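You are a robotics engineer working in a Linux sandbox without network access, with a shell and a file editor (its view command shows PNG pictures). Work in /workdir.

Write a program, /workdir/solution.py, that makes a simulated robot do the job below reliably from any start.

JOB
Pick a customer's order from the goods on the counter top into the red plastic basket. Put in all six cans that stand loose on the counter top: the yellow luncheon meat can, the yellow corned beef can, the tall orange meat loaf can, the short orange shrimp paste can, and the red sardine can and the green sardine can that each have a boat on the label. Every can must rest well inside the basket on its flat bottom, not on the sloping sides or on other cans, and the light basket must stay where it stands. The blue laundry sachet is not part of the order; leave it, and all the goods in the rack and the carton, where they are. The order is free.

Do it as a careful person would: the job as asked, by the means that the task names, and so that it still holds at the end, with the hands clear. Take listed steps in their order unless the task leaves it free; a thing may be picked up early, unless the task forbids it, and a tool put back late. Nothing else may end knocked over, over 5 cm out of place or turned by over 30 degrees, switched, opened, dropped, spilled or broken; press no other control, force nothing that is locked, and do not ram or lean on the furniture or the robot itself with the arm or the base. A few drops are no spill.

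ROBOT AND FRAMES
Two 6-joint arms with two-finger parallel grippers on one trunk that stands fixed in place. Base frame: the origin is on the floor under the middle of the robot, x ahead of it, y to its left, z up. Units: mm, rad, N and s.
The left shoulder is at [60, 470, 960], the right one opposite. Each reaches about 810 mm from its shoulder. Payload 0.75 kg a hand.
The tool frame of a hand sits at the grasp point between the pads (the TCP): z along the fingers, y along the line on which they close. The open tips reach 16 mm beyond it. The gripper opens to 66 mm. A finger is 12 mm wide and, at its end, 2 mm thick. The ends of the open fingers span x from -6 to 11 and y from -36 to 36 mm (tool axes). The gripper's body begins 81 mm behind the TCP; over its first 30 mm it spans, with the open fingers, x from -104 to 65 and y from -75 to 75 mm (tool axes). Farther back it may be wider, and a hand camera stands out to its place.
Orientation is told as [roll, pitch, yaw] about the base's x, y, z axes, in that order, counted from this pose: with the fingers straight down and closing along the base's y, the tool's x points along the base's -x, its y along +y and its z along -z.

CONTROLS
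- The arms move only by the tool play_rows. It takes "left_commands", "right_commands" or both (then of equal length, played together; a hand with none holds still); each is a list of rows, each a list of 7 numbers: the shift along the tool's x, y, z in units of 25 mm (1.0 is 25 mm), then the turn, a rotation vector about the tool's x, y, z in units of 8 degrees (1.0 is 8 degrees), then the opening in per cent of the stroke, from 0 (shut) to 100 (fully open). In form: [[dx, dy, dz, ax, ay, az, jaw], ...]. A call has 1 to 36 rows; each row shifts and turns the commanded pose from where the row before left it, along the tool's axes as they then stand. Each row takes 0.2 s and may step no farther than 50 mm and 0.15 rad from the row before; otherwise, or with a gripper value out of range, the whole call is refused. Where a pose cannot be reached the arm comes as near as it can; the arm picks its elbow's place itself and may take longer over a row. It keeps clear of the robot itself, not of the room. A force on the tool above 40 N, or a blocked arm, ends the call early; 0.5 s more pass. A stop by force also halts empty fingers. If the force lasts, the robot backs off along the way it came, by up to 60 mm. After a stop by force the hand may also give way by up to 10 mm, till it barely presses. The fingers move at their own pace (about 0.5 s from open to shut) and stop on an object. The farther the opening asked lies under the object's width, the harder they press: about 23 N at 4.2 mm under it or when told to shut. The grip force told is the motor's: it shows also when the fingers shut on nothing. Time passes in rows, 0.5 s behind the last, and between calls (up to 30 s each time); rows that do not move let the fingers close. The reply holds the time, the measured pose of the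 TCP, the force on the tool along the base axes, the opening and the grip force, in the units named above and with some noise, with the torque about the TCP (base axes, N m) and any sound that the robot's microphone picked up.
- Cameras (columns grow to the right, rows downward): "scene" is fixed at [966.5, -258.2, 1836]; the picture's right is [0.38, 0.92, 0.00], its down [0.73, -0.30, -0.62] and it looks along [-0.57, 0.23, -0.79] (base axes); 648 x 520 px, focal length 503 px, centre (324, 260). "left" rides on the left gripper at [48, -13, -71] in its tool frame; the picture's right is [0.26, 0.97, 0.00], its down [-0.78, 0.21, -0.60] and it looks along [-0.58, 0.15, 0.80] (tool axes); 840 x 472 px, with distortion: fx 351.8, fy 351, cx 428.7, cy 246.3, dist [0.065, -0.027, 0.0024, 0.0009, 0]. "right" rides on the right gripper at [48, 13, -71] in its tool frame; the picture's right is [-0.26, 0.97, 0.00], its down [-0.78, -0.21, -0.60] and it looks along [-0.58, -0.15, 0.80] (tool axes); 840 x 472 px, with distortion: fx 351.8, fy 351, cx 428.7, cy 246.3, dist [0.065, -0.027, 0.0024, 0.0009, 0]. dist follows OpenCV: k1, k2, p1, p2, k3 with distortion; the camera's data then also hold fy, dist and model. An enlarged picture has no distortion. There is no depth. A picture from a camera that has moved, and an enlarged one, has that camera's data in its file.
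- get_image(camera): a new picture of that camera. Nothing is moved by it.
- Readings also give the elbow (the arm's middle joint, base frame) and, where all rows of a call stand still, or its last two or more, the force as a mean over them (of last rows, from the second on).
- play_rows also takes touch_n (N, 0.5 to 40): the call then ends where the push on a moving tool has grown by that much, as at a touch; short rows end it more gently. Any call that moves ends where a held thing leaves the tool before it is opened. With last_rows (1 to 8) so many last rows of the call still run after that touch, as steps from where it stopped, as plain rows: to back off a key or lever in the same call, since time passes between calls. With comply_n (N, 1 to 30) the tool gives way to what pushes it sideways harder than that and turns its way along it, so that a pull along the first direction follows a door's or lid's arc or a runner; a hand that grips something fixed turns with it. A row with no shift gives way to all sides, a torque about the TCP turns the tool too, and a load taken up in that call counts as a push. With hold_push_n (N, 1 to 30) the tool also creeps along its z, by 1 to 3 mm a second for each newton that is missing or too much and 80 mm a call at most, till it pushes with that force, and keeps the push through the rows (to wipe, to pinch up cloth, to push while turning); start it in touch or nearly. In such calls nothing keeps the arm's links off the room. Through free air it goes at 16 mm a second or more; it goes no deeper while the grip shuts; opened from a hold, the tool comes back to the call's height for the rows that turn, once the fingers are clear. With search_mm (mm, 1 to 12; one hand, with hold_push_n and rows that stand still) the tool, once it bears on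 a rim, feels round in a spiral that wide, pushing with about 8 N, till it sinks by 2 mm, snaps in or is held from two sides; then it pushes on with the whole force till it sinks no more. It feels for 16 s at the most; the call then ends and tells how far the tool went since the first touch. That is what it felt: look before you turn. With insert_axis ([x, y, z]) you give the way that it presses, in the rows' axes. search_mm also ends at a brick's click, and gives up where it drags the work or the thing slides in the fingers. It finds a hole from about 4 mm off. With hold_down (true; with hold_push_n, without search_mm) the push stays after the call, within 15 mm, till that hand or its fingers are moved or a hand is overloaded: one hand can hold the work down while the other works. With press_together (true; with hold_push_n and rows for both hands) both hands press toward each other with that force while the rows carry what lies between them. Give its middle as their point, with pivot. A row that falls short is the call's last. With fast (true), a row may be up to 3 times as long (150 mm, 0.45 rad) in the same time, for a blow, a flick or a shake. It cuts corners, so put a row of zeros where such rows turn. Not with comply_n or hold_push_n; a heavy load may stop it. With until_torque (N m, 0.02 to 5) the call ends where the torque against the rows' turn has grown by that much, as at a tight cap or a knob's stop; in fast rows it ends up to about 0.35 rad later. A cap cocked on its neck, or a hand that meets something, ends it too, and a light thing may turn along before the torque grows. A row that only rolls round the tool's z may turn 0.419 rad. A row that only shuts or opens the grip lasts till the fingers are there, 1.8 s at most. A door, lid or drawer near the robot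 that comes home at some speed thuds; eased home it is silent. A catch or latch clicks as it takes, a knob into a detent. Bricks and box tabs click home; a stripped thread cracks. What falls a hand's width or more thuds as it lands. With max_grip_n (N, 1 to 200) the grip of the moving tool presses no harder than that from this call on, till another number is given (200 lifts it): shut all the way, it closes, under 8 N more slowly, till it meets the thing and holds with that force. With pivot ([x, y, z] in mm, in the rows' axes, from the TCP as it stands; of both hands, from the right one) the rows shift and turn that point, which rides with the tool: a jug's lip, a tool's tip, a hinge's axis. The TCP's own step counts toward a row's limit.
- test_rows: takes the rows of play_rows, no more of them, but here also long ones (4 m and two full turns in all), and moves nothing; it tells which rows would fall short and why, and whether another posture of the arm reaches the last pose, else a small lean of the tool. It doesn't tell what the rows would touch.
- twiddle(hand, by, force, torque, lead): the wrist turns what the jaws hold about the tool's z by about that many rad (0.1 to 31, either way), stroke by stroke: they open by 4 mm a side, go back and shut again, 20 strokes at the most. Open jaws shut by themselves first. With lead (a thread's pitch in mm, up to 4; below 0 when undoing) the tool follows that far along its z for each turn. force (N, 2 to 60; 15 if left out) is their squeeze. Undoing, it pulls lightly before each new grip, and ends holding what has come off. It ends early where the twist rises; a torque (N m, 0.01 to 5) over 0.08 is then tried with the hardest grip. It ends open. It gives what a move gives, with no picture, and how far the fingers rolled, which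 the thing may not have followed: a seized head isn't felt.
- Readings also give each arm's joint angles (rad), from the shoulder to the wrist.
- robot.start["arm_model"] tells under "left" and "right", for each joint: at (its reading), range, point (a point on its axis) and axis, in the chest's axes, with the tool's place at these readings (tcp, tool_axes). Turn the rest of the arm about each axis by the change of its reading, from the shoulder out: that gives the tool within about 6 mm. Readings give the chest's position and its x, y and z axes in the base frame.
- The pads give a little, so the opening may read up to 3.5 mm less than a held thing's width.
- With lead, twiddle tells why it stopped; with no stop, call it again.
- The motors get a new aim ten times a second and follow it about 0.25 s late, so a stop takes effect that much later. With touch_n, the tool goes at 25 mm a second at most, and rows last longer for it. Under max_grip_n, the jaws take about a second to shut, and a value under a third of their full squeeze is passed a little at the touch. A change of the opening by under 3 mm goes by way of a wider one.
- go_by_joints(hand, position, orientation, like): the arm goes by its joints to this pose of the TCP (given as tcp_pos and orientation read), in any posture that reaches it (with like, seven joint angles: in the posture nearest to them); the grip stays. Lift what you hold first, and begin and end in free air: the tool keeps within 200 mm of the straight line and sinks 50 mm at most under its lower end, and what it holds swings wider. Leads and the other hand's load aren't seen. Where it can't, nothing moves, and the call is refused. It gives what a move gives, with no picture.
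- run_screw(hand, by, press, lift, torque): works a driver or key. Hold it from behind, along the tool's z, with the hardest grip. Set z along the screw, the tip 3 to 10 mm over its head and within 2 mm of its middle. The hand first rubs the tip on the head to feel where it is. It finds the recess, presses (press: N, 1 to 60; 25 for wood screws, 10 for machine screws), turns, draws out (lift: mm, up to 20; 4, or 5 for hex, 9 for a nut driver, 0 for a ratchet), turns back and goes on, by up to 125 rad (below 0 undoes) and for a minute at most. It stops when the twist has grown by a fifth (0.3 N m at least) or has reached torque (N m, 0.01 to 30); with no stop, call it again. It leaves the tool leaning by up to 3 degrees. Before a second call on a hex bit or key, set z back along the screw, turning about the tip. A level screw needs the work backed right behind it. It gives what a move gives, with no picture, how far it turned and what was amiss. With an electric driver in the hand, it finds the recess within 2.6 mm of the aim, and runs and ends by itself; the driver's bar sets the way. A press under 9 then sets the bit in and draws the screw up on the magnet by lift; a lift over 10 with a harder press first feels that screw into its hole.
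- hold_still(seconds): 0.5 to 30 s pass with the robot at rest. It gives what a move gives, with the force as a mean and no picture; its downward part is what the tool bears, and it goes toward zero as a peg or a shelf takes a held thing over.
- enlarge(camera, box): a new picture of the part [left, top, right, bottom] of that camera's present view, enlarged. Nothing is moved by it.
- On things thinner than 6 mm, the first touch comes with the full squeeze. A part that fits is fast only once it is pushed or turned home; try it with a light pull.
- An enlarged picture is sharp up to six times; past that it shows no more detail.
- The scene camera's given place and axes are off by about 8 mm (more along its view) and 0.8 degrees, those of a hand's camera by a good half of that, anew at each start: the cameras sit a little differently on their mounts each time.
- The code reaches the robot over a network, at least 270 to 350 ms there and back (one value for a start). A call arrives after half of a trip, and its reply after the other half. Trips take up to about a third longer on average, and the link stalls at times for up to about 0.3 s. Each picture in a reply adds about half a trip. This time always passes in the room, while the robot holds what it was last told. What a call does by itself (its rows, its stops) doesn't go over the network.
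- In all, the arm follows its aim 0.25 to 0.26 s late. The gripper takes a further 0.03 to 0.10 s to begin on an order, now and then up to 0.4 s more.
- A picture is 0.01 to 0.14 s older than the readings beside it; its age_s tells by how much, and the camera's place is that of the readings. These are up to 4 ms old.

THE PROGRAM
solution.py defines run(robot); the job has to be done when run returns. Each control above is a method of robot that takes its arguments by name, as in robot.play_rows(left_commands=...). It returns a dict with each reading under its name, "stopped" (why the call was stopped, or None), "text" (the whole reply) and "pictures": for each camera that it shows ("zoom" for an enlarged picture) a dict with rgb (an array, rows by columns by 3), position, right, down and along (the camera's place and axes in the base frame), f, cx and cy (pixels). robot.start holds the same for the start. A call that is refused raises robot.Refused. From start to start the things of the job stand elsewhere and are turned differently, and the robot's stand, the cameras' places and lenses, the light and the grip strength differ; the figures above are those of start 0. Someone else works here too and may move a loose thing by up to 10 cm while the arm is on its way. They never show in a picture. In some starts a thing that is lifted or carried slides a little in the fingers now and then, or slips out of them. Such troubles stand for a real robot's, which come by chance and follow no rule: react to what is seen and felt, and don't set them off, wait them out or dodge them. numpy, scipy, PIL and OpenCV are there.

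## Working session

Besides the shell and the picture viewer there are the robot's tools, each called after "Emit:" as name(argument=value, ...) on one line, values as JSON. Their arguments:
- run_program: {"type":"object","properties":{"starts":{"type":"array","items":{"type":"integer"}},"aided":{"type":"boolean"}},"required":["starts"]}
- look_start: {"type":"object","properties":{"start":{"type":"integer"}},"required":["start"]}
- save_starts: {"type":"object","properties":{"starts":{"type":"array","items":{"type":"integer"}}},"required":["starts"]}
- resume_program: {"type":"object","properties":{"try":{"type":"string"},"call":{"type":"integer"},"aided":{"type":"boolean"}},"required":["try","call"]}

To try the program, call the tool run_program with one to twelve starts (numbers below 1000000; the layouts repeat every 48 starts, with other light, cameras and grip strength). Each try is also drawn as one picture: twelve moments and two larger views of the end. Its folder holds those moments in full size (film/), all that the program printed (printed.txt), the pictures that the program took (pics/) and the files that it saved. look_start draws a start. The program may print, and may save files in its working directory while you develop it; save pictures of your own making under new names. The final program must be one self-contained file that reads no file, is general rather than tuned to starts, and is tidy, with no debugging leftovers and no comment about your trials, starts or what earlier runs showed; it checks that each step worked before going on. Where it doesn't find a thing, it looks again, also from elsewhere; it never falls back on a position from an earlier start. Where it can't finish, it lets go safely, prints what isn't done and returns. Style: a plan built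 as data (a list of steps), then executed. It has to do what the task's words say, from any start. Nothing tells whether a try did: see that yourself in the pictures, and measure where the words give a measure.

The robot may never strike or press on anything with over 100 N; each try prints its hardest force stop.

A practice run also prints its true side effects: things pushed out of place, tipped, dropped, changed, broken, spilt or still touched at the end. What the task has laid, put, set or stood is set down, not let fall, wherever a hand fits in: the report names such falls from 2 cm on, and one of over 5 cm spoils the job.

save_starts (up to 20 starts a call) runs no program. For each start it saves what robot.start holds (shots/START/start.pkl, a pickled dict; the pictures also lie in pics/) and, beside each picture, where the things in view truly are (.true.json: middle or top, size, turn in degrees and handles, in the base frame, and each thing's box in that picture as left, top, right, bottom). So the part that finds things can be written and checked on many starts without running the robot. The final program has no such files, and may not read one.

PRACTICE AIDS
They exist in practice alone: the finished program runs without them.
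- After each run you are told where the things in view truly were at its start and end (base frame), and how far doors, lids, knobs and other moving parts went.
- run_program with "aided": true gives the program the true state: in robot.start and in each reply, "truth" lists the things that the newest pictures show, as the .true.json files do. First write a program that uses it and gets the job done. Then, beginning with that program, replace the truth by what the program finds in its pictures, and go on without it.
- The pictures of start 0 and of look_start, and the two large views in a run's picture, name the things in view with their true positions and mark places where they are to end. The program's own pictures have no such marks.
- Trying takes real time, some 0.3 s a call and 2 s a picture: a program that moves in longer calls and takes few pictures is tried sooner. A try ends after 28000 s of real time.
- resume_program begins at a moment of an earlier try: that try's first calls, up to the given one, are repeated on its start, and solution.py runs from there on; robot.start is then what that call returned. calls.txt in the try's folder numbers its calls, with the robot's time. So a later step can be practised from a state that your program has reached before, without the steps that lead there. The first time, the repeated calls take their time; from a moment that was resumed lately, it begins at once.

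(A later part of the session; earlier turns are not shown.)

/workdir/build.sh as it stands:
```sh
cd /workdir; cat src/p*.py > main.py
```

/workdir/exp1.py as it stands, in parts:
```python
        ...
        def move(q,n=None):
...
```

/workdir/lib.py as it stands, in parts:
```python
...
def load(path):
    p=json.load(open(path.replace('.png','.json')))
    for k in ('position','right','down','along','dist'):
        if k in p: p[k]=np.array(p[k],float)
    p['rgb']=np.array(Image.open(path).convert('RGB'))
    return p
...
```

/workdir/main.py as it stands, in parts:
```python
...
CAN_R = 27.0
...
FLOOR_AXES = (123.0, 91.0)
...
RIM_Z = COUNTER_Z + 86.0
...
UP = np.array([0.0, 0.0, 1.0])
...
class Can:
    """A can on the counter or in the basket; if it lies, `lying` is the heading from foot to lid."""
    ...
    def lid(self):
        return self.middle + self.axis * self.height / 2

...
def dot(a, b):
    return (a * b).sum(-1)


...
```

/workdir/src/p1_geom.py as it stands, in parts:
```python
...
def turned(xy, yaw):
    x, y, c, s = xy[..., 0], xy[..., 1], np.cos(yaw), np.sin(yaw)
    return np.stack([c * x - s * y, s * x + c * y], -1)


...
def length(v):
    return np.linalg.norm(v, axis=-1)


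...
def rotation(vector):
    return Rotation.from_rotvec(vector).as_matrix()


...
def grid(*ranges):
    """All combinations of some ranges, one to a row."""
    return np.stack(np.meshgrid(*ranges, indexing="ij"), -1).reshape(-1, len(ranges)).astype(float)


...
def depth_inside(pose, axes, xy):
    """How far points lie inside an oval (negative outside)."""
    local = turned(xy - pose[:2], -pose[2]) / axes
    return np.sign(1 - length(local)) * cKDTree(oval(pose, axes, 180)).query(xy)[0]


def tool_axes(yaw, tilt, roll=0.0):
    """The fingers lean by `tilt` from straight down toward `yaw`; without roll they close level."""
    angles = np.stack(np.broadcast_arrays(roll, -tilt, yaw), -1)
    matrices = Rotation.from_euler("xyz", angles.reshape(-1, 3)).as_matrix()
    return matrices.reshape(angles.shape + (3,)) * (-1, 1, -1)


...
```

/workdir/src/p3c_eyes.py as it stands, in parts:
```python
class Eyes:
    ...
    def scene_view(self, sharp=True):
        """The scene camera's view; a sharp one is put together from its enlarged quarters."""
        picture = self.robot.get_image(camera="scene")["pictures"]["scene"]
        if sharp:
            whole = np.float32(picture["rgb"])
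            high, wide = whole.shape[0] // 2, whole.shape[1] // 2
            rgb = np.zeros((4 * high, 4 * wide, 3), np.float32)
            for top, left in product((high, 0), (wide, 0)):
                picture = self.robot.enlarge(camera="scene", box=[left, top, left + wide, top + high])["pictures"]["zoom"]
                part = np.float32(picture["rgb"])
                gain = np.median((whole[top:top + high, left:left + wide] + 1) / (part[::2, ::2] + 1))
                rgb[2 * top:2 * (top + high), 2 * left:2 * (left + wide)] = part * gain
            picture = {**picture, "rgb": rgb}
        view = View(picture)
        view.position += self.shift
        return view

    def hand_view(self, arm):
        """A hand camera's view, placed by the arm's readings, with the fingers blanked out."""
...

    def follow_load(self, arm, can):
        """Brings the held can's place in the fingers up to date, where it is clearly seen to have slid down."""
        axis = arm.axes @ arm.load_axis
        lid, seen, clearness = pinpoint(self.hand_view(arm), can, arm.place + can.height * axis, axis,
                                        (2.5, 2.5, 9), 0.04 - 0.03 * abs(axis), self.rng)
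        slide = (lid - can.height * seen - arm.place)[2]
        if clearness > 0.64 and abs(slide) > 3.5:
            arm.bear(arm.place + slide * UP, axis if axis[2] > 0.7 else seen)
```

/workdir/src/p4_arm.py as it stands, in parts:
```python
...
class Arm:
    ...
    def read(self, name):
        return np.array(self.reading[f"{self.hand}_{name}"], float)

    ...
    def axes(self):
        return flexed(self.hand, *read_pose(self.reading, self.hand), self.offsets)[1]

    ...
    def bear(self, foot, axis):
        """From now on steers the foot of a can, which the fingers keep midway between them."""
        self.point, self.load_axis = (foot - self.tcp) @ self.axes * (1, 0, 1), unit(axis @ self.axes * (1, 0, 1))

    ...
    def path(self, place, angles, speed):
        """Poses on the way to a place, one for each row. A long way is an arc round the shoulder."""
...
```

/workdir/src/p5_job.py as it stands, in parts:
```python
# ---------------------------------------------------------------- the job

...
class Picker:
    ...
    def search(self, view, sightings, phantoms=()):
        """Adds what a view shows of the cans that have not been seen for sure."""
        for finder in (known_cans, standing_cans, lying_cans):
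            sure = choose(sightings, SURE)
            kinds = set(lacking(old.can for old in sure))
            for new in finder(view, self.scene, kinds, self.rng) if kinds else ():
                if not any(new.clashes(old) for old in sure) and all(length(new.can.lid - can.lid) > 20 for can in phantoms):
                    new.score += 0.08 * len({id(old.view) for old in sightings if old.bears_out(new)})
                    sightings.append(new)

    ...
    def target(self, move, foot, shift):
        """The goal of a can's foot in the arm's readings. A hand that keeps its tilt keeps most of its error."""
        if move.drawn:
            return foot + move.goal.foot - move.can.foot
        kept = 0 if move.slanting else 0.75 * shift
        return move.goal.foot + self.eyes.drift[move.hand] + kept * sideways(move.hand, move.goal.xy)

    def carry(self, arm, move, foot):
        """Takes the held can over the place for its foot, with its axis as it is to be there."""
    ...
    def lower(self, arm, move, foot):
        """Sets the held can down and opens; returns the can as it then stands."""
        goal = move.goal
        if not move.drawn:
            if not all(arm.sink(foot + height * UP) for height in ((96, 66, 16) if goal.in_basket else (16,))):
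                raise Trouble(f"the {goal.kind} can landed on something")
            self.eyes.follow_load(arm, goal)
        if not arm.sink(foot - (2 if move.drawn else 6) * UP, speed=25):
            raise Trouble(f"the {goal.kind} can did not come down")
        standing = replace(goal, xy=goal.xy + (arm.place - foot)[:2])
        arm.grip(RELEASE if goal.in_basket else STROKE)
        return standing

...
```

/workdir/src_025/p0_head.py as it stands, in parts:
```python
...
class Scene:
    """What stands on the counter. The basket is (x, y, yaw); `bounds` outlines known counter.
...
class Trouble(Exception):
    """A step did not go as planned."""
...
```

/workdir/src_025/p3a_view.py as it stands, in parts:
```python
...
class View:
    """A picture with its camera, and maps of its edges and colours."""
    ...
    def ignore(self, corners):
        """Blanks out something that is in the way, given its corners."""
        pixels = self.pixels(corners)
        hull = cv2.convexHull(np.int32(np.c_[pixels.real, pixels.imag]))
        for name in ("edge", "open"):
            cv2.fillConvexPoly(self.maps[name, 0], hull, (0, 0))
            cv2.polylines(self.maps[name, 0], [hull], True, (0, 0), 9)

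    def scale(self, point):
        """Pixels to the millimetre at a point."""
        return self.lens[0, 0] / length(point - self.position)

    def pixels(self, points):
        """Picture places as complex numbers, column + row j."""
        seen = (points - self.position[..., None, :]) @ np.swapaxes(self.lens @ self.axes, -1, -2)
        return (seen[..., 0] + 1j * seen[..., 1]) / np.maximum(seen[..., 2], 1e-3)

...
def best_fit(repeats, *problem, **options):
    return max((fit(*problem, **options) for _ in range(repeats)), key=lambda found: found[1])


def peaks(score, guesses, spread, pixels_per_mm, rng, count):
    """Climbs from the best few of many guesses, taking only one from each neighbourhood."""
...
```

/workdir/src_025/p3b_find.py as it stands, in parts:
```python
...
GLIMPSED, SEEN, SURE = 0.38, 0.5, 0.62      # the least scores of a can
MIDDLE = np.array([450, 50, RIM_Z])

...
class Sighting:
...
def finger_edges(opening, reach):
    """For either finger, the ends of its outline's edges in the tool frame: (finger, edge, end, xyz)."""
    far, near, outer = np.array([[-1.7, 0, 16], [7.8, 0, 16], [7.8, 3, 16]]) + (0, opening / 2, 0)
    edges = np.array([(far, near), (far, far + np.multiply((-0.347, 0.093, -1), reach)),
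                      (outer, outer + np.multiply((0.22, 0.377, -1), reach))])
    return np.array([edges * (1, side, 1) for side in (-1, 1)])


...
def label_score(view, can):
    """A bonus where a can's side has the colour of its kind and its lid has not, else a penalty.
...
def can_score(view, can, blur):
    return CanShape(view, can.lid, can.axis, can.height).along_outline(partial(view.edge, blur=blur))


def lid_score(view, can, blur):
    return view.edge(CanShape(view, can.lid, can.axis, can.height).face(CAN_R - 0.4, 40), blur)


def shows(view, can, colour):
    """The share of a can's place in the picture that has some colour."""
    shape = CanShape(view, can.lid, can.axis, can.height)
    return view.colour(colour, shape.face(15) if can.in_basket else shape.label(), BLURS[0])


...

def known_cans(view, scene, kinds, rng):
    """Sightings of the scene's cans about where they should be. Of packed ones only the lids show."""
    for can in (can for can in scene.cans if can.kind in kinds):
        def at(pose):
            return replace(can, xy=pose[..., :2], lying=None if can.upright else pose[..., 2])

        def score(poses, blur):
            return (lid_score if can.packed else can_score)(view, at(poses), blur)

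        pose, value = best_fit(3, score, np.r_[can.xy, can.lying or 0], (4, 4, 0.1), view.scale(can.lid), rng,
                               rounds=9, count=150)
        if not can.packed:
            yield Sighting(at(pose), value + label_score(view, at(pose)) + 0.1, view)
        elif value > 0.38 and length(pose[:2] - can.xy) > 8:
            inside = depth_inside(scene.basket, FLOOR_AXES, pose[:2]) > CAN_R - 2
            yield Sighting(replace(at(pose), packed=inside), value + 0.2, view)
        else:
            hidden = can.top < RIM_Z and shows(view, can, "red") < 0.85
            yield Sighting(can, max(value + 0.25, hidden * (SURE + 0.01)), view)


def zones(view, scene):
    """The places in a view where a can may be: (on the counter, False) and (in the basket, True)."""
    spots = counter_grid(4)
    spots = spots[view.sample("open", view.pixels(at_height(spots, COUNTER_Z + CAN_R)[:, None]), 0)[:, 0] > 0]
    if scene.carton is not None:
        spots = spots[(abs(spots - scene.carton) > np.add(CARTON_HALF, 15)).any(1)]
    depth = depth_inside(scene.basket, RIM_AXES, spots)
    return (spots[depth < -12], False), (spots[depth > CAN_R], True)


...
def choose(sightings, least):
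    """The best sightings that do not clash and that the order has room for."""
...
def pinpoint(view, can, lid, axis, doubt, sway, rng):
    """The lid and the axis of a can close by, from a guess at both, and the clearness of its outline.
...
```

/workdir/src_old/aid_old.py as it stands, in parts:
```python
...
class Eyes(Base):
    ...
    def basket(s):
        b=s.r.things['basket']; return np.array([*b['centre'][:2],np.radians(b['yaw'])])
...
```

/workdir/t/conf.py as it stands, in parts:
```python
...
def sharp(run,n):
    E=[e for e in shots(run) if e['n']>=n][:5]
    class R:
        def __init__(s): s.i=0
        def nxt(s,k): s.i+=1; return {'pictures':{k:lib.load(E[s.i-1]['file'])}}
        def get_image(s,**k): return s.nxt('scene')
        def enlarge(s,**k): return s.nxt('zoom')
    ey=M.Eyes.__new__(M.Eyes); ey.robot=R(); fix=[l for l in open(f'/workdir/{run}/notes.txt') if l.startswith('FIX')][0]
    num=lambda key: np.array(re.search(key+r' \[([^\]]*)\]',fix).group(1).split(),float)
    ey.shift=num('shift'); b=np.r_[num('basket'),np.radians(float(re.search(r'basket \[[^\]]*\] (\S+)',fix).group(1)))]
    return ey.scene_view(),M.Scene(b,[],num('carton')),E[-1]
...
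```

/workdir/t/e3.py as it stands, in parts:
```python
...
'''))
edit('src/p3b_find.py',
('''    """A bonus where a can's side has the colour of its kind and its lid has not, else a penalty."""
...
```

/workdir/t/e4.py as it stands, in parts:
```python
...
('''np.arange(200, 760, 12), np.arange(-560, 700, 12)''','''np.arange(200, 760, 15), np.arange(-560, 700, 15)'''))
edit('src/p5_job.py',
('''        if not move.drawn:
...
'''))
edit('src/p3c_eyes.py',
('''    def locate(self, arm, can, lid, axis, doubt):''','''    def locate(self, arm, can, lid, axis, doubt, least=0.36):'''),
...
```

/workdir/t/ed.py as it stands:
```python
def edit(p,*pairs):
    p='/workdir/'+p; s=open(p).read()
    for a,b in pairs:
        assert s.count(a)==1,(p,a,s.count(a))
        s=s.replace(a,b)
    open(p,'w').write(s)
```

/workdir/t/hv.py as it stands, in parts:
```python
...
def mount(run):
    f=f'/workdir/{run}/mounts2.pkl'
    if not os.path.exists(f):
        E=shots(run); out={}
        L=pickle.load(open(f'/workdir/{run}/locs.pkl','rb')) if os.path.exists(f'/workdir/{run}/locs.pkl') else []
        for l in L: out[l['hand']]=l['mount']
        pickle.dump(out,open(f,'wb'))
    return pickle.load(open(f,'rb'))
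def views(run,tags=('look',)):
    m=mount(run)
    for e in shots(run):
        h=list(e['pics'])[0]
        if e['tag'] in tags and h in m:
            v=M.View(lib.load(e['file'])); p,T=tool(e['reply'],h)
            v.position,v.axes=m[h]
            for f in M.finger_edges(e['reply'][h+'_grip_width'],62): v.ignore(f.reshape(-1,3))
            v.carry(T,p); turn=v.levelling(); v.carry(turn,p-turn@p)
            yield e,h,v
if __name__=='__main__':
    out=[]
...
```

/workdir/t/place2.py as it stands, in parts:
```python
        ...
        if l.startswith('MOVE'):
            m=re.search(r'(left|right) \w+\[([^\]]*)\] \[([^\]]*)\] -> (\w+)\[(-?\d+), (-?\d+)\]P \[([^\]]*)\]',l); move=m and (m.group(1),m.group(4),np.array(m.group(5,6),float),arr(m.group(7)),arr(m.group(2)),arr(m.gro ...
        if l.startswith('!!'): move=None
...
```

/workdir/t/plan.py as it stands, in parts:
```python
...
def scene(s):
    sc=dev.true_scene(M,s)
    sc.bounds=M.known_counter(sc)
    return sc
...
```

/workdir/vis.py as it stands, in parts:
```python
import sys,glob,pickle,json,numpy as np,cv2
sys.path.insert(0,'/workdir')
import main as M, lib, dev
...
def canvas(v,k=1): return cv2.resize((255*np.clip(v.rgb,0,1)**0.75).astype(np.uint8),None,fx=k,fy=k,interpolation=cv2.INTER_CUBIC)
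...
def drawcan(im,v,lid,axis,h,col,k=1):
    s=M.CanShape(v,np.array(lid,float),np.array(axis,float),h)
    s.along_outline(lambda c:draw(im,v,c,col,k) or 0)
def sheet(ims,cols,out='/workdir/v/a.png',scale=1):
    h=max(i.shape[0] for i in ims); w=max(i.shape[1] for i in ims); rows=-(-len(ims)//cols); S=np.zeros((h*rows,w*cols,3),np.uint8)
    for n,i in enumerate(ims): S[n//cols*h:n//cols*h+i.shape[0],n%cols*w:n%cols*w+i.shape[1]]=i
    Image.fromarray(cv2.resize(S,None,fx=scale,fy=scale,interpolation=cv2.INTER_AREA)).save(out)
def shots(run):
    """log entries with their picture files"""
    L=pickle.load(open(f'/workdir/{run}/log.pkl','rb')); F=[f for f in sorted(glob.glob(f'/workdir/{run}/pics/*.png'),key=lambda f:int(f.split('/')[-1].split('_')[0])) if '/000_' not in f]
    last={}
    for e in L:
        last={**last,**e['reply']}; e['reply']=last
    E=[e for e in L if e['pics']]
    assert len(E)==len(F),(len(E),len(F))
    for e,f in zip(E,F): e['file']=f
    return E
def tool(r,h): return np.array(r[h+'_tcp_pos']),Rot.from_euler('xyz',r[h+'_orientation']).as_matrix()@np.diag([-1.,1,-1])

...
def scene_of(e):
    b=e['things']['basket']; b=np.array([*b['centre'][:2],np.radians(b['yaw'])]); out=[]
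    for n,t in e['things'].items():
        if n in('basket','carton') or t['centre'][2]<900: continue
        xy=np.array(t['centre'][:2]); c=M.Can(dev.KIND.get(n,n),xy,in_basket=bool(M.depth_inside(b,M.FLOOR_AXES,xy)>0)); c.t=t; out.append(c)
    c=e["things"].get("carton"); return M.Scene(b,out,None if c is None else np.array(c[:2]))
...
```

```bash
cd /workdir/t && cat > pk.py <<'E'
import sys,re; sys.path.insert(0,'/workdir')
from vis import *
def sharp(E5):
    P=[lib.load(e['file']) for e in E5]; whole=np.float32(P[0]['rgb']); rgb=np.zeros((1040,1296,3),np.float32)
    for p,e in zip(P[1:],E5[1:]):
        l,t,r,b=e['args']['box']; part=np.float32(p['rgb']); rgb[2*t:2*b,2*l:2*r]=part*np.median((whole[t:b,l:r]+1)/(part[::2,::2]+1))
    return {**P[-1],'rgb':rgb}
def arr(s): return np.array(s.split(),float)
def surveys_of(run):
    E=shots(run); N=open(f'/workdir/{run}/notes.txt').read().split('\n')
    S=[i for i,e in enumerate(E) if e['tag']=='survey' and e['call']=='get_image']
    for l in N:
        if l.startswith('FIX'):
            m=re.search(r'basket \[([^\]]*)\] (\S+)',l); b=np.r_[arr(m.group(1)),np.radians(float(m.group(2)))]; shift=arr(re.search(r'shift \[([^\]]*)\]',l).group(1))
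        if l.startswith('SURVEY'):
            i=S.pop(0); cans=[M.Can(k,np.array([x,y],float),True,packed=True) for k,x,y in re.findall(r'(\w+)\[(-?\d+), (-?\d+)\]P',l)]
            if cans:
                v=M.View(sharp(E[i:i+5])); v.position+=shift
                yield E[i],v,M.Scene(b,cans)
if __name__=='__main__':
    out=[]
    for run in sorted(glob.glob('/workdir/runs/02[3-9]*'))[int(sys.argv[1])::2]:
        run=run[9:]
        if not os.path.exists(f'/workdir/{run}/log.pkl'): continue
        for e,v,sc in surveys_of(run):
            T=scene_of(e)
            for c in sc.cans:
                C=[t for t in T.cans if t.in_basket and t.kind==c.kind and t.t['tilt']<5]
                if not C: continue
                t=min(C,key=lambda t:M.length(t.xy-c.xy)); true=t.xy-T.basket[:2]+sc.basket[:2]
                xy,val=M.best_fit(3,lambda xy,b:M.lid_score(v,M.replace(c,xy=xy),b),true,(4,4),v.scale(c.lid),rng,rounds=9,count=150)
                F=M.peaks(lambda xy,b:M.lid_score(v,M.replace(c,xy=xy),b),c.xy+M.grid(np.arange(-60,61,3),np.arange(-60,61,3)),(3,3),v.scale(c.lid),rng,5)
                lids=[v.pixels(M.replace(u,xy=u.xy-T.basket[:2]+sc.basket[:2]).lid[None])[0] for u in T.cans]
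                false=max([f[1] for f in F if min(abs(v.pixels(M.replace(c,xy=f[0]).lid[None])[0]-p) for p in lids)>12],default=0)
                out.append((run,e['n'],c.kind,val,xy-true,c.xy-true,false,float(M.shows(v,M.replace(c,xy=true),'red')),len(sc.cans)))
        pickle.dump(out,open(f'/workdir/v/pk{sys.argv[1]}.pkl','wb'))
E
cd .. && sh build.sh && (timeout 560 python t/pk.py 0 & timeout 560 python t/pk.py 1; wait); python - <<'E'
import pickle,numpy as np
np.set_printoptions(suppress=True,precision=2,linewidth=200)
O=sum((pickle.load(open(f'/workdir/v/pk{i}.pkl','rb')) for i in (0,1)),[])
for short in (0,1):
    o=[x for x in O if (x[2]=='short')==short]; v=np.array([x[3] for x in o]); s=np.array([x[4] for x in o]); b=np.array([x[5] for x in o]); f=np.array([x[6] for x in o])
    print(short,len(o),'val pct',np.percentile(v,[0,1,5,10,25,50,90]),'false',np.percentile(f,[50,90,99,100]))
    g=v>.38
    print(' seen err',s[g].mean(0),s[g].std(0),np.percentile(np.linalg.norm(s[g],axis=1),[50,90,100]),' believed',b.mean(0),np.percentile(np.linalg.norm(b,axis=1),[50,90,100]))
    for x in sorted(o,key=lambda x:x[3])[:8]: print('   ',x)
E
```

```text
0 331 val pct [0.5  0.54 0.58 0.61 0.66 0.69 0.75] false [0.3  0.38 0.72 0.76]
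 seen err [-0.76 -0.01] [2.29 2.75] [ 2.69  4.81 11.66]  believed [ 1.97 -0.79] [ 4.    7.52 91.07]
    ('runs/024_start33', 223, 'yellow', 0.49996002275951557, array([-0.68, -0.94]), array([ 3.6, -4.4]), 0.20261014067448013, 0.0, 6)
    ('runs/024_start33', 223, 'yellow', 0.5298851901100023, array([-0.64,  0.92]), array([ 0.6, -2.4]), 0.32546773545127267, 0.0, 6)
    ('runs/023_start24', 311, 'orange', 0.5305054468867745, array([-1.1 ,  1.42]), array([1.4, 5.6]), 0.3606889814477056, 0.0, 5)
    ('runs/023_start24', 280, 'orange', 0.5335061748454208, array([-1.11,  1.42]), array([1.4, 5.6]), 0.36812691499980077, 0.0, 4)
    ('runs/023_start28', 313, 'yellow', 0.540423576496365, array([ 0.51, -0.71]), array([ 5.9, -7. ]), 0.22095862169677913, 0.0, 5)
    ('runs/024_start30', 172, 'yellow', 0.5473480750455966, array([1.07, 3.16]), array([ 3.1, -2.8]), 0.24250806959984011, 0.0, 3)
    ('runs/024_start30', 260, 'yellow', 0.5481203293007183, array([2.4 , 2.11]), array([ 4.1, -3.8]), 0.24964913237823852, 0.0, 6)
    ('runs/024_start30', 260, 'orange', 0.5496106142696152, array([2.62, 3.11]), array([ 3.1, -2.8]), 0.26539939600205825, 0.0, 6)
1 144 val pct [0.27 0.32 0.39 0.41 0.47 0.61 0.78] false [0.3  0.4  0.63 0.64]
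 seen err [-1.03  0.52] [2.33 2.55] [2.59 5.86 9.58]  believed [ 4.77 -1.37] [ 3.92 33.9  35.33]
    ('runs/023_start25', 286, 'short', 0.2678767100872294, array([ 0.67, -3.19]), array([ 1.6, -1.4]), 0.23693105372224016, 0.0, 6)
    ('runs/023_start25', 254, 'short', 0.27449448986781216, array([ 1.17, -3.13]), array([ 1.6, -1.4]), 0.3093709812197811, 0.0, 5)
    ('runs/024_start35', 240, 'short', 0.3761617090907636, array([-2.62,  3.07]), array([-2. ,  3.8]), 0.28074748352772694, 0.0, 5)
    ('runs/024_start35', 270, 'short', 0.378905994646613, array([-2.56,  3.13]), array([-2. ,  3.8]), 0.2792874578907758, 0.0, 6)
    ('runs/025_start55', 436, 'short', 0.3841320605822694, array([-3.38,  3.05]), array([ 30.4, -15. ]), 0.3735923663113481, 0.0, 3)
    ('runs/025_start55', 260, 'short', 0.3872257338911316, array([-4.76,  3.46]), array([ 30.4, -15. ]), 0.4077283215306213, 0.0, 2)
    ('runs/025_start55', 236, 'short', 0.38873894144315146, array([-4.76,  3.45]), array([ 30.4, -15. ]), 0.4106682458503801, 0.0, 2)
    ('runs/025_start55', 140, 'short', 0.388831318246222, array([-4.75,  3.43]), array([ 30.4, -15. ]), 0.4060751279246804, 0.0, 2)
```

```bash
cd /workdir && cat runs/02[2-5]*/notes.txt | grep "   load" | awk '{print $4}' | sort -n | awk '{a[NR]=$1} END{print NR; for(i=1;i<=25;i++) printf "%s ",a[i]; print ""; print a[int(NR*.1)],a[int(NR*.25)],a[int(NR*.5)]}'; grep -H "   load" runs/02[2-5]*/notes.txt | awk '$5<0.56' | cut -c1-260; echo; grep -H "TAKEN" runs/02[2-5]*/notes.txt | cut -c1-260 | head -40
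```

```text
622
0.24 0.31 0.33 0.33 0.35 0.36 0.37 0.38 0.39 0.40 0.41 0.42 0.42 0.44 0.44 0.45 0.45 0.46 0.47 0.49 0.51 0.52 0.53 0.54 0.54 
0.62 0.70 0.76
runs/022_start16/notes.txt:   load 197 clear 0.39 foot moved [8.9 0.5 2.1] axis [-5.3 -0.6 -0.2]  err [-2.2 -0.2 -2.4] w 52.9 ('true-read', array([-4.5, -9.5,  2.2]), 'tilt', 0)
runs/022_start17/notes.txt:   load 83 clear 0.36 foot moved [ -0.9  -0.7 -14.7] axis [-0.5  1.  -0. ]  err [-2.1  0.4  2. ] w 52.3 ('true-read', array([  54.4,  149.8, -121.5]), 'tilt', 0)
runs/022_start17/notes.txt:   load 85 clear 0.37 foot moved [ -0.4  -1.2 -14.6] axis [-0.9  0.2 -0. ]  err [-1.  -2.1 -0.4] w 52.3 ('true-read', array([ 142.3, -289.6, -117.3]), 'tilt', 0)
runs/022_start17/notes.txt:   load 90 clear 0.40 foot moved [ -0.3   0.6 -15.7] axis [-0.5 -0.9 -0. ]  err [-2.5 -0.4  7.7] w 52.3 ('true-read', array([ 142.6, -293.3,  -27.1]), 'tilt', 0)
runs/022_start17/notes.txt:   load 129 clear 0.24 foot moved [1.5 4.8 8.1] axis [-1.2 -1.4 -0. ]  err [-1.5 -1.6  0.5] w 53.8 ('true-read', array([ 2.3, -3.9, 16.8]), 'tilt', 32)
runs/022_start18/notes.txt:   load 180 clear 0.49 foot moved [ 4.2 -4.2 -2.1] axis [-0.9  1.6 -0. ]  err [-0.8 -0.1 -1.4] w 53.0 ('true-read', array([-1.6,  8.9, -3. ]), 'tilt', 4)
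runs/022_start19/notes.txt:   load 101 clear 0.33 foot moved [-0.  -1.5  6.8] axis [0.6 1.1 0. ]  err [-1.1 -0.4  4.4] w 53.4 ('true-read', array([ 186.3,   88.5, -124.1]), 'tilt', 0)
runs/022_start19/notes.txt:   load 103 clear 0.35 foot moved [-0.3 -1.5  6.6] axis [ 1.5  1.2 -0. ]  err [ 0.1 -0.4  2. ] w 53.4 ('true-read', array([184. ,  88. , -44.3]), 'tilt', 0)
runs/022_start22/notes.txt:   load 376 clear 0.44 foot moved [ 6.4 -6.7  5.4] axis [-3.7  4.2 -0.2]  err [-1.4  1.1 -1.4] w 52.6 ('true-read', array([-0.1,  1. , -1.7]), 'tilt', 3)
runs/022_start23/notes.txt:   load 203 clear 0.53 foot moved [ 0.3 -0.4 -0.6] axis [ 0.   0.4 -0. ]  err [ 0.4 -0.5  0. ] w 52.2 ('true-read', array([ 2.3, -3.1, -5.5]), 'tilt', 4)
runs/023_start24/notes.txt:   load 272 clear 0.51 foot moved [ 0.8  0.5 -0.8] axis [-0.1  0.  -0. ]  err [-0.  -0.7  0.8] w 52.6 ('true-read', array([ 0.5,  2.3, -1.5]), 'tilt', 0)
runs/023_start25/notes.txt:   load 216 clear 0.52 foot moved [ 2.6  3.2 -0.5] axis [-1.1 -0.8 -0. ]  err [-0.2 -0.4  0.2] w 52.3 ('true-read', array([-1. ,  1.1,  0.9]), 'tilt', 2)
runs/023_start28/notes.txt:   load 274 clear 0.45 foot moved [ 2.1 -0.6 -1.3] axis [-0.8  0.3  0. ]  err [-1.7 -0.9 -2.2] w 52.8 ('true-read', array([-0.3,  8. , -4.1]), 'tilt', 3)
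runs/024_start28/notes.txt:   load 302 clear 0.38 foot moved [ 1.6  0.8 -0.4] axis [-0.2 -0.2  0. ]  err [-1.8 -0.7 -3. ] w 52.8 ('true-read', array([-1.1,  8.8, -3.9]), 'tilt', 1)
runs/024_start29/notes.txt:   load 237 clear 0.47 foot moved [-0.5  1.  -0.2] axis [ 0.2  2.2 -0.1]  err [-1.4 -0.1 -2.5] w 52.8 ('true-read', array([ 1.1,  1.3, -8.3]), 'tilt', 5)
runs/024_start33/notes.txt:   load 215 clear 0.45 foot moved [ 2.6 -2.5 -0.7] axis [-1.4  0.1  0. ]  err [ -0.7   0.9 -12.5] w 52.6 ('true-read', array([-0.5,  4.2, -7.2]), 'tilt', 3)
runs/025_start32/notes.txt:   load 315 clear 0.54 foot moved [ 0.2  0.8 -0.6] axis [ 0.4  0.4 -0. ]  err [-0.3 -1.1 -3.2] w 52.6 ('true-read', array([-1. , -4.2,  1.3]), 'tilt', 1)
runs/025_start32/notes.txt:   load 409 clear 0.42 foot moved [ 4.3 -2.8 -1.5] axis [-1.3  0.5 -0. ]  err [-0.6 -0.6  0.8] w 52.7 ('true-read', array([-2.2, -5.2, -0.7]), 'tilt', 2)
runs/025_start50/notes.txt:   load 162 clear 0.33 foot moved [  2.2  -2.5 -10.4] axis [-1.4  1.6 -0. ]  err [-2.   0.7  0.9] w 53.7 ('true-read', array([-2.8, -0.7, 30.4]), 'tilt', 5)
runs/025_start50/notes.txt:   load 164 clear 0.46 foot moved [ 1.  -6.1 -4.9] axis [-2.4  4.5 -0.2]  err [-1.4  0.4  2.2] w 53.7 ('true-read', array([-3.5,  0.3, 30.2]), 'tilt', 5)
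runs/025_start50/notes.txt:   load 208 clear 0.55 foot moved [ 0.7 -0.9 -5. ] axis [ 1.1 -1.3 -0. ]  err [ 0.  -0.3 -0.2] w 52.3 ('true-read', array([-1.2, -0.4, -0.5]), 'tilt', 0)
runs/025_start55/notes.txt:   load 133 clear 0.31 foot moved [ 0.6  4.5 20.2] axis [-1.  -2.7 -0.1]  err [-0.7 -0.8 -1.3] w 52.7 ('true-read', array([-2.1, 10.9, -2.5]), 'tilt', 27)
runs/025_start55/notes.txt:   load 726 clear 0.44 foot moved [ 1.1  3.  -2.1] axis [-0.7 -1.7  0.2]  err [ 1.3 -1.  -1.5] w 53.0 ('true-read', array([ 3.3, 14.5, -5.3]), 'tilt', 5)
runs/025_start55/notes.txt:   load 728 clear 0.42 foot moved [-0.2  2.8  1. ] axis [ 0.1 -1.3 -0. ]  err [-0.3  2.  -3.5] w 53.0 ('true-read', array([ 5.2,  9.5, -2.7]), 'tilt', 13)
runs/025_start55/notes.txt:   load 823 clear 0.54 foot moved [ 2.1 -1.  -1.9] axis [-0.7  0.2  0. ]  err [-2.2  0.8 -3.7] w 53.0 ('true-read', array([ 86.5, -43. , -16. ]), 'tilt', 0)
runs/025_start57/notes.txt:   load 280 clear 0.41 foot moved [ 2.6 -1.2 -2.3] axis [-0.4  0.6 -0. ]  err [-2.4 -1.4 -1.5] w 52.8 ('true-read', array([ 0.8,  5.9, -3.8]), 'tilt', 3)

runs/022_start15/notes.txt:   load 254 clear 0.72 foot moved [ 1.1 -0.3 -5.6] axis [-0.6  0.3 -0. ] TAKEN err [ 0.  -0.1 -1.9] w 52.8 ('true-read', array([1.5, 0.5, 4.9]), 'tilt', 0)
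runs/022_start15/notes.txt:   load 257 clear 0.85 foot moved [-0.5 -1.1  5.4] axis [0.4 0.9 0. ] TAKEN err [-1.1  0.9 -0.1] w 52.8 ('true-read', array([-0.6,  4.9, -0.7]), 'tilt', 3)
runs/022_start18/notes.txt:   load 203 clear 0.68 foot moved [ 2.1  1.  -7. ] axis [-0.4 -0.  -0. ] TAKEN err [-0.4  1.1  1.8] w 52.8 ('true-read', array([-0.4, -1.3,  6. ]), 'tilt', 1)
runs/022_start18/notes.txt:   load 210 clear 0.79 foot moved [ 0.  -0.1  6. ] axis [ 0.5  0.2 -0. ] TAKEN err [-1.3 -0.9 -1. ] w 52.8 ('true-read', array([ 0.4, -0.4,  0.2]), 'tilt', 1)
runs/022_start19/notes.txt:   load 187 clear 0.71 foot moved [-0.3  0.9 -4.4] axis [ 0.1 -0.7 -0.1] TAKEN err [0.3 1.7 1. ] w 52.9 ('true-read', array([13. , -9.6,  5.2]), 'tilt', 1)
runs/022_start19/notes.txt:   load 189 clear 0.78 foot moved [-0.6  0.3 -5. ] axis [ 0.5 -0.1  0. ] TAKEN err [ 0.5 -3.  -1.1] w 52.9 ('true-read', array([ 8.9, -6.8, -5.3]), 'tilt', 6)
runs/022_start19/notes.txt:   load 255 clear 0.67 foot moved [ 0.1  0.3 -6.1] axis [-0.3  0.1  5.7] TAKEN err [-0.7 -0.2  0.8] w 52.5 ('true-read', array([ 16.5, -29.7, -20.1]), 'tilt', 82)
runs/022_start19/notes.txt:   load 317 clear 0.85 foot moved [ 1.7  0.8 -8.6] axis [-2.3 -0.9 -0.4] TAKEN err [-0.4 -1.1  0.1] w 52.7 ('true-read', array([ 4.5, -6.5, -6.7]), 'tilt', 12)
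runs/022_start19/notes.txt:   load 448 clear 0.70 foot moved [ -1.9  -0.7 -31.8] axis [1.2 0.5 0. ] TAKEN err [-2.   0.8  0.3] w 51.8 ('true-read', array([-1.8,  0. , -2.8]), 'tilt', 0)
runs/022_start21/notes.txt:   load 218 clear 0.65 foot moved [-3.3 -0.5 -5.9] axis [ 0.9 -0.6  0.1] TAKEN err [-1.1  0.1 -0.9] w 51.1 ('true-read', array([-14.9,  -1.2,   8. ]), 'tilt', 10)
runs/023_start17/notes.txt:   load 139 clear 0.79 foot moved [ 0.7  0.8 -5.5] axis [-0.2 -0.1 -0. ] TAKEN err [-0.6 -2.7 -0.7] w 52.8 ('true-read', array([-0.1, -4.8,  2.1]), 'tilt', 6)
runs/023_start24/notes.txt:   load 44 clear 0.88 foot moved [ 0.1 -0.1 -6.8] axis [-0.3 -0.4 -0. ] TAKEN err [-0.1 -0.7  3.2] w 52.5 ('true-read', array([-0.4,  2.1, -2.1]), 'tilt', 1)
runs/023_start25/notes.txt:   load 208 clear 0.78 foot moved [ -1.7   0.2 -10.8] axis [ 0.9 -0.1  0. ] TAKEN err [ 0.3 -0.4  0.4] w 52.6 ('true-read', array([-2.2,  0.4, -0.9]), 'tilt', 0)
runs/023_start25/notes.txt:   load 211 clear 0.70 foot moved [-1.3  2.7 -8. ] axis [ 0.8 -0.6 -0. ] TAKEN err [0.1 0.8 0.8] w 52.3 ('true-read', array([-0.2,  1.1,  0.8]), 'tilt', 2)
runs/023_start25/notes.txt:   load 241 clear 0.79 foot moved [-0.4  0.1 -6.4] axis [ 0.1 -0.1 -0. ] TAKEN err [-0.   0.1  0.7] w 52.5 ('true-read', array([-0.2,  0.8, -0.1]), 'tilt', 1)
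runs/023_start26/notes.txt:   load 108 clear 0.75 foot moved [ 1.7  0.1 -3.9] axis [-0.4  0.2 -0. ] TAKEN err [0.2 0.2 1.8] w 52.9 ('true-read', array([-4.5,  6.8,  3.9]), 'tilt', 1)
runs/023_start26/notes.txt:   load 274 clear 0.77 foot moved [-0.   0.5 -6. ] axis [ 0.1 -0.2  0. ] TAKEN err [0.7 1.8 1.5] w 52.7 ('true-read', array([-1.8, -5.4,  0.2]), 'tilt', 2)
runs/023_start28/notes.txt:   load 205 clear 0.66 foot moved [ 0.6 -0.4 -4. ] axis [ 0.2 -0.  -0. ] TAKEN err [-1.5  0.6  0. ] w 52.5 ('true-read', array([ 9.5, -5.2,  8.8]), 'tilt', 2)
runs/023_start28/notes.txt:   load 239 clear 0.84 foot moved [  1.    6.8 -11.8] axis [-0.3 -2.7 -0.5] TAKEN err [ 2.  -3.4 -1.3] w 52.5 ('true-read', array([-4.7, -1.9, -3. ]), 'tilt', 9)
runs/023_start31/notes.txt:   load 69 clear 0.76 foot moved [-0.6  1.4 -3.9] axis [ 0.2  0.1 -2.4] TAKEN err [ 0.1  0.7 -0.4] w 52.7 ('true-read', array([  5.8, -27.3, -28.4]), 'tilt', 90)
runs/023_start31/notes.txt:   load 125 clear 0.74 foot moved [-0.6 -0.3 -4. ] axis [ 1.5  0.9 -0. ] TAKEN err [-0.5  0.6  3.2] w 52.4 ('true-read', array([ 5.3,  2. , -3.4]), 'tilt', 1)
runs/024_start28/notes.txt:   load 329 clear 0.74 foot moved [ 0.3  0.6 -4.9] axis [-0.1 -0.1 -0. ] TAKEN err [ 1.2 -2.9  0.7] w 52.5 ('true-read', array([-4.3, -0.5, -1. ]), 'tilt', 6)
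runs/024_start30/notes.txt:   load 129 clear 0.68 foot moved [ 1.   0.8 -6.8] axis [-0.1 -0.3  0. ] TAKEN err [0.  0.1 1.7] w 52.7 ('true-read', array([0.8, 5.9, 6. ]), 'tilt', 1)
runs/024_start30/notes.txt:   load 134 clear 0.79 foot moved [-0.5  0.3  6.3] axis [ 0.2 -0.  -0. ] TAKEN err [-1.6 -0.8  2.2] w 52.7 ('true-read', array([ 1.6,  5.6, -0.4]), 'tilt', 1)
runs/024_start32/notes.txt:   load 215 clear 0.67 foot moved [ 0.3 -0.6 -5.9] axis [-0.   0.7 -0. ] TAKEN err [-0.7 -0.6 -0.2] w 52.9 ('true-read', array([ 0.1, -2.3,  5.5]), 'tilt', 0)
runs/024_start33/notes.txt:   load 181 clear 0.71 foot moved [ 0.4  0.4 -5.6] axis [-0.8 -0.3 -0. ] TAKEN err [ 0.3  1.  -0.9] w 52.8 ('true-read', array([4.3, 1. , 3.5]), 'tilt', 1)
runs/024_start35/notes.txt:   load 74 clear 0.72 foot moved [ 1.5  0.7 -4.8] axis [-1.1 -0.2 -0. ] TAKEN err [-0.3  0.3  1.4] w 52.8 ('true-read', array([ 3.4, -5.2, -1.9]), 'tilt', 0)
runs/024_start35/notes.txt:   load 79 clear 0.98 foot moved [ 2.1  1.  -7.1] axis [-1.8 -0.8 -0. ] TAKEN err [-2.1 -0.6 -3.6] w 52.8 ('true-read', array([ 4.7, -5.7, -2.1]), 'tilt', 1)
runs/024_start35/notes.txt:   load 258 clear 0.86 foot moved [ 1.   0.3 -5.6] axis [-0.2 -0.2  0. ] TAKEN err [2.1 0.1 0.9] w 52.8 ('true-read', array([-5.8, -0.4, -2.5]), 'tilt', 3)
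runs/024_start35/notes.txt:   load 263 clear 0.68 foot moved [ 1.8 -0.  -6.3] axis [-1.   0.2 -0. ] TAKEN err [-1.2 -1.2  0.4] w 52.8 ('true-read', array([-5.6,  0.4,  3.5]), 'tilt', 3)
runs/025_start28/notes.txt:   load 304 clear 0.68 foot moved [ 5.7 -1.3 -4.8] axis [-2.5  0.3 -0. ] TAKEN err [-0.5 -0.  -0.4] w 52.6 ('true-read', array([ 18.3,  14.5, -10.5]), 'tilt', 1)
runs/025_start28/notes.txt:   load 526 clear 0.73 foot moved [ 0.2  1.4 -6.5] axis [ 0.1 -0.7  0. ] TAKEN err [ 0.2 -1.4  2.1] w 52.6 ('true-read', array([-4.8,  4.8, -2.7]), 'tilt', 0)
runs/025_start32/notes.txt:   load 269 clear 0.73 foot moved [ 0.5 -0.  -4.8] axis [0.4 0.3 0.1] TAKEN err [-2.2 -0.   1.8] w 52.4 ('true-read', array([-7.2, -7.4,  5.5]), 'tilt', 13)
runs/025_start32/notes.txt:   load 308 clear 0.76 foot moved [-0.1 -0.5 -6.8] axis [ 0.3  0.6 -0. ] TAKEN err [0.  0.3 0.9] w 52.6 ('true-read', array([-1.5,  0.5,  6.3]), 'tilt', 1)
runs/025_start32/notes.txt:   load 310 clear 0.76 foot moved [-2.1  0.3  5.6] axis [1.  0.1 0.1] TAKEN err [0.3 2.7 0.7] w 52.6 ('true-read', array([-5.6, -1.7,  1.4]), 'tilt', 7)
runs/025_start32/notes.txt:   load 348 clear 0.65 foot moved [ 0.5 -0.1 -6.1] axis [-0.   0.2 -0. ] TAKEN err [-0.1 -0.6  0.4] w 52.7 ('true-read', array([ 0.3, -2.7,  5.1]), 'tilt', 0)
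```

```bash
cd /workdir/t && cat > ld2.py <<'E'
import sys,re,time; sys.path.insert(0,'/workdir'); sys.path.insert(0,'/workdir/t')
from vis import *
import hv
def cases(run,limit):
    E={e['n']:e for e in shots(run)}; m=hv.mount(run)
    for l in open(f'/workdir/{run}/notes.txt'):
        if l.startswith('MOVE'):
            g=re.search(r'(left|right) (\w+)\[[^\]]*\]\w? (lying)?[^\[]*\[([^\]]*)\]',l); h,kind,ly=g.group(1,2,3); pick=np.radians(np.array(g.group(4).split(),float)); depth=float(re.search(r'depth (\S+)',l).group(1))
        if l.startswith('   load') and float(l.split()[3])<limit and not ly:
            e=E[int(l.split()[1])]; v=M.View(lib.load(e['file'])); p,T=tool(e['reply'],h); v.position,v.axes=m[h]
            for f in M.finger_edges(e['reply'][h+'_grip_width'],62): v.ignore(f.reshape(-1,3))
            v.carry(T,p); axis=T@M.tool_axes(*pick).T@M.UP
            yield e,l,v,M.Can(kind,np.zeros(2)),p,T,p+depth*axis,axis
ims=[]
for run in sorted(glob.glob('/workdir/runs/02[2-5]*'))[int(sys.argv[1])::2]:
    run=run[9:]
    if not os.path.exists(f'/workdir/{run}/locs.pkl'): continue
    for e,l,v,can,p,T,lid,axis in cases(run,0.5):
        t0=time.process_time(); F=[]
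        for turn in (0,-0.5,-0.25,0.25,0.5):
            R=M.rotation(turn*T[:,1]); F.append(M.pinpoint(v,can,p+R@(lid-p),R@axis,(5,5,18),(0.08,0.08,0.03),rng))
        l2,a2,c=max(F,key=lambda f:f[2]); l0,a0,c0=M.pinpoint(v,can,lid,axis,(2.5,2.5,9),0.04-0.03*abs(axis),rng)
        print(run,e['n'],can.kind,'%.2f -> %.2f'%(c0,c),'turn %.0f'%np.degrees(np.arccos(a2@axis)),'foot',(l2-can.height*a2)-(lid-can.height*axis),l[l.index('true-read')+12:].strip(),'%.1fs'%(time.process_time()-t0))
        im=canvas(v); drawcan(im,v,l2,a2,can.height,(0,255,0)); cv2.putText(im,f'{run[5:]} {e["n"]} {c:.2f}',(10,30),0,1,(255,0,255),2); ims.append(im)
sheet(ims,3,f'/workdir/v/a{sys.argv[1]}.png',0.6)
E
cd .. && (timeout 560 python t/ld2.py 0 & timeout 560 python t/ld2.py 1; wait)
```

```text
runs/024_start29 237 orange 0.44 -> 0.46 turn 2 foot [-0.8  2.2  1.7] array([ 1.1,  1.3, -8.3]), 'tilt', 5) 6.2s
runs/025_start32 409 yellow 0.46 -> 0.44 turn 29 foot [-9.7 23.4 10.4] array([-2.2, -5.2, -0.7]), 'tilt', 2) 5.7s
runs/025_start55 133 yellow 0.26 -> 0.74 turn 29 foot [-28.   17.3   4.8] array([-2.1, 10.9, -2.5]), 'tilt', 27) 4.6s
runs/025_start55 726 green 0.38 -> 0.73 turn 11 foot [-2.2 12.6  6.4] array([ 3.3, 14.5, -5.3]), 'tilt', 5) 6.0s
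runs/025_start55 728 green 0.41 -> 0.68 turn 11 foot [-1.7 11.5  8.1] array([ 5.2,  9.5, -2.7]), 'tilt', 13) 5.4s
runs/023_start28 274 yellow 0.44 -> 0.39 turn 30 foot [ 37.3 -15.9  -0.3] array([-0.3,  8. , -4.1]), 'tilt', 3) 5.9s
runs/024_start28 302 yellow 0.38 -> 0.44 turn 3 foot [ 0.9 -1.5  2.9] array([-1.1,  8.8, -3.9]), 'tilt', 1) 5.8s
runs/024_start33 215 yellow 0.45 -> 0.43 turn 2 foot [ 1.3 -3.9  0.8] array([-0.5,  4.2, -7.2]), 'tilt', 3) 5.8s
runs/025_start50 162 green 0.53 -> 0.49 turn 6 foot [ 0.1 -4.4 23.9] array([-2.8, -0.7, 30.4]), 'tilt', 5) 5.8s
runs/025_start50 164 green 0.36 -> 0.51 turn 30 foot [ 29.3  21.1 -10.9] array([-3.5,  0.3, 30.2]), 'tilt', 5) 6.8s
runs/025_start57 280 red 0.37 -> 0.41 turn 1 foot [ 3.9 -1.4  0.2] array([ 0.8,  5.9, -3.8]), 'tilt', 3) 6.0s
```

```bash
cd /workdir/t && cat > e1.py <<'E'
from ed import edit
s=open('/workdir/src/p3b_find.py').read()
a=s.index('def known_cans'); b=s.index('def zones')
edit('src/p3b_find.py',(s[a:b],'''def known_cans(view, scene, kinds, rng):
    """Sightings of the scene's loose cans about where they should be."""
    for can in (can for can in scene.cans if can.kind in kinds and not can.packed):
        def at(pose):
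            return replace(can, xy=pose[..., :2], lying=None if can.upright else pose[..., 2])

        pose, value = best_fit(3, lambda poses, blur: can_score(view, at(poses), blur), np.r_[can.xy, can.lying or 0],
                               (4, 4, 0.1), view.scale(can.lid), rng, rounds=9, count=150)
        yield Sighting(at(pose), value + label_score(view, at(pose)) + 0.1, view)


def packed_cans(view, scene, kinds, rng):
    """Sightings of the packed cans by their lids. The short one may be hidden, unless its place shows red."""
    for can in (can for can in scene.cans if can.kind in kinds and can.packed):
        spots = can.xy + grid(np.arange(-60, 61, 3), np.arange(-60, 61, 3))
        for xy, value in peaks(lambda xy, blur: lid_score(view, replace(can, xy=xy), blur), spots, (3, 3),
                               view.scale(can.lid), rng, 4):
            score = value + 0.24 - 0.003 * length(xy - can.xy)
            if score > SURE:
                flat = depth_inside(scene.basket, FLOOR_AXES, xy) > CAN_R - 8
                yield Sighting(replace(can, xy=xy, packed=flat), score - 0.1 * (not flat), view)
        if can.top < RIM_Z and shows(view, can, "open") > 0.9 and shows(view, can, "red") < 0.85:
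            yield Sighting(can, SEEN + 0.01, view)


'''))
edit('src/p5_job.py',('for finder in (known_cans, standing_cans, lying_cans):','for finder in (packed_cans, known_cans, standing_cans, lying_cans):'),
('''            self.eyes.follow_load(arm, goal)
''','''            self.eyes.follow_load(arm, goal)
            if dot(arm.axes @ arm.load_axis, goal.axis) < 0.96:
                raise Trouble(f"the {goal.kind} can has turned in the fingers")
'''),
('''        kept = 0 if move.slanting else 0.75 * shift
''','''        kept = 0 if move.slanting or abs(shift) > 14 else 0.75 * shift
'''))
s=open('/workdir/src/p3c_eyes.py').read()
a=s.index('    def follow_load'); b=s.index('# ------------')
edit('src/p3c_eyes.py',(s[a:b],'''    def follow_load(self, arm, can):
        """Brings the held can's pose in the fingers up to date, where it is clearly seen to have slid or turned."""
        view, axis = self.hand_view(arm), arm.axes @ arm.load_axis
        held = arm.place + can.height * axis
        lid, seen, clearness = pinpoint(view, can, held, axis, (2.5, 2.5, 9), 0.04 - 0.03 * abs(axis), self.rng)
        slide = (lid - can.height * seen - arm.place)[2]
        if clearness > CLEAR and abs(slide) > 3.5:
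            arm.bear(arm.place + slide * UP, axis if axis[2] > 0.7 else seen)
        elif clearness < 0.5:
            turns = rotation(np.linspace(-0.5, 0.5, 5)[:, None] * arm.axes[:, 1])
            finds = [pinpoint(view, can, arm.tcp + turn @ (held - arm.tcp), turn @ axis, (5, 5, 18),
                              0.08 - 0.05 * abs(axis), self.rng) for turn in turns]
            lid, seen, clearness = max(finds, key=lambda found: found[2])
            if clearness > CLEAR:
                arm.bear(lid - can.height * seen, seen)


'''))
edit('src/p3b_find.py',('''MIDDLE = np.array''','''CLEAR = 0.64                                # the least clearness of an outline that leaves no doubt
MIDDLE = np.array'''))
E
python e1.py; cd ..; sh build.sh; grep -n "shift" aid.py | head; python - <<'E'
import re,glob,numpy as np
# size of the sideways shift between the overlook fix and the last fix
import sys; sys.path.insert(0,'/workdir')
E
cat > t/pk2.py <<'E'
import sys; sys.path.insert(0,'/workdir/t')
from pk import *
import time
for run in sys.argv[1:]:
    prev=None
    for e,v,sc in surveys_of(run):
        T=scene_of(e); t0=time.process_time()
        S=M.choose(list(M.packed_cans(v,sc,set(M.ORDER),rng)),M.SEEN); out=[]
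        for s in S:
            C=[t for t in T.cans if t.in_basket and t.kind==s.can.kind]
            t=min(C,key=lambda t:M.length(t.xy-s.can.xy)) if C else None
            out.append('%s %.2f e%.0f%s'%(s.can.kind,s.score,M.length(t.xy-T.basket[:2]+sc.basket[:2]-s.can.xy) if t else -1,'' if s.can.packed else ' NOTFLAT'))
        print(run,e['n'],len(sc.cans),'; '.join(out),'%.1fs'%(time.process_time()-t0))
E
python t/pk2.py runs/025_start55 | head -24 & python t/pk2.py runs/023_start25 runs/024_start35; wait
```

```text
75:        log('FIX',SPY.n,'basket',sc.basket[:2],'%.0f'%np.degrees(sc.basket[2]),None if b is None else (np.array(b['centre'][:2]),b['yaw']),'carton',sc.carton,SPY.things.get('carton'),'sachet',sc.sachet,'shift',p.eyes.shift,'drift',p.eyes.drift,'twist',[np.degrees(a.offsets) for a in p.arms.values()])
runs/023_start25 52 1 green 0.90 e2 0.2s
runs/023_start25 80 1 green 0.90 e2 0.2s
runs/023_start25 111 2 green 0.91 e2; short 0.85 e2 0.3s
runs/023_start25 131 2 green 0.91 e2; short 0.85 e2 0.4s
runs/023_start25 162 2 green 0.91 e2; short 0.85 e2 0.4s
runs/023_start25 193 3 orange 0.92 e4; green 0.88 e1; short 0.68 e1 0.5s
runs/023_start25 224 4 red 0.92 e1; orange 0.91 e5; green 0.89 e0; short 0.68 e2 0.5s
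runs/023_start25 254 5 orange 0.90 e4; red 0.89 e2; green 0.88 e0; yellow 0.85 e2; short 0.51 e2 0.7s
runs/023_start25 286 6 yellow 0.93 e2; orange 0.90 e4; red 0.87 e2; green 0.86 e1; yellow 0.82 e2; short 0.51 e2 1.0s
runs/024_start35 56 1 short 0.94 e3 0.1s
runs/024_start35 87 2 short 0.93 e4; orange 0.91 e4 0.4s
runs/024_start35 106 2 short 0.93 e4; orange 0.90 e4 0.3s
runs/024_start35 145 2 short 0.93 e4; orange 0.91 e4 0.3s
runs/024_start35 176 3 orange 0.90 e3; yellow 0.83 e1; short 0.64 e4 0.4s
runs/024_start35 206 4 green 0.91 e2; orange 0.88 e4; yellow 0.82 e1; short 0.65 e5 0.7s
runs/024_start35 240 5 red 0.95 e2; green 0.91 e2; orange 0.87 e4; yellow 0.81 e1; short 0.51 e4 0.9s
runs/024_start35 270 6 red 0.96 e2; yellow 0.90 e6; green 0.90 e2; orange 0.87 e4; yellow 0.81 e1; short 0.51 e4 0.7s
runs/025_start55 108 1 short 0.96 e4 0.2s
runs/025_start55 140 2 short 0.82 e26 0.4s
runs/025_start55 160 2 short 0.82 e26 0.4s
runs/025_start55 178 2 yellow 0.82 e3 0.4s
runs/025_start55 196 2 short 0.82 e26 0.4s
runs/025_start55 236 2 short 0.82 e26 0.3s
runs/025_start55 260 2 short 0.82 e26 0.3s
runs/025_start55 305 3 yellow 0.99 e2; short 0.83 e26 0.5s
runs/025_start55 350 4 green 0.95 e4; yellow 0.94 e2; short 0.85 e26 0.6s
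runs/025_start55 393 4 green 0.94 e-1; yellow 0.92 e1; short 0.84 e27 0.7s
runs/025_start55 436 3 green 0.95 e2; yellow 0.94 e0; short 0.83 e27 0.5s
runs/025_start55 485 2 yellow 0.94 e1; short 0.80 e4; yellow 0.71 e78 0.3s
runs/025_start55 523 2 yellow 1.02 e0; short 0.82 e4 0.4s
runs/025_start55 555 3 yellow 0.99 e0; red 0.99 e2; short 0.81 e5 0.5s
runs/025_start55 593 3 yellow 1.00 e0; red 0.98 e2; short 0.82 e5 0.5s
runs/025_start55 631 3 yellow 1.00 e1; red 0.99 e1; short 0.80 e4 0.4s
runs/025_start55 668 3 red 1.01 e-1; yellow 0.99 e1; short 0.80 e3 0.6s
runs/025_start55 700 4 red 1.00 e-1; yellow 0.94 e1; yellow 0.88 e1; short 0.81 e3 0.7s
runs/025_start55 735 4 red 0.98 e2; yellow 0.94 e2; yellow 0.90 e1; short 0.79 e5 0.7s
runs/025_start55 766 5 red 0.97 e2; orange 0.96 e0; yellow 0.94 e2; yellow 0.89 e1; short 0.80 e5 0.9s
runs/025_start55 801 5 red 0.99 e-1; yellow 0.94 e2; orange 0.93 e2; yellow 0.86 e2; short 0.80 e4 1.1s
runs/025_start55 833 6 red 0.96 e80; orange 0.95 e3; yellow 0.91 e4; yellow 0.89 e3; green 0.82 e91; short 0.63 e8 1.2sTraceback (most recent call last):
  File "/workdir/t/e1.py", line 40, in <module>
    a=s.index('    def follow_load'); b=s.index('# ------------')
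                                        ~~~~~~~^^^^^^^^^^^^^^^^^^
ValueError: substring not found
```

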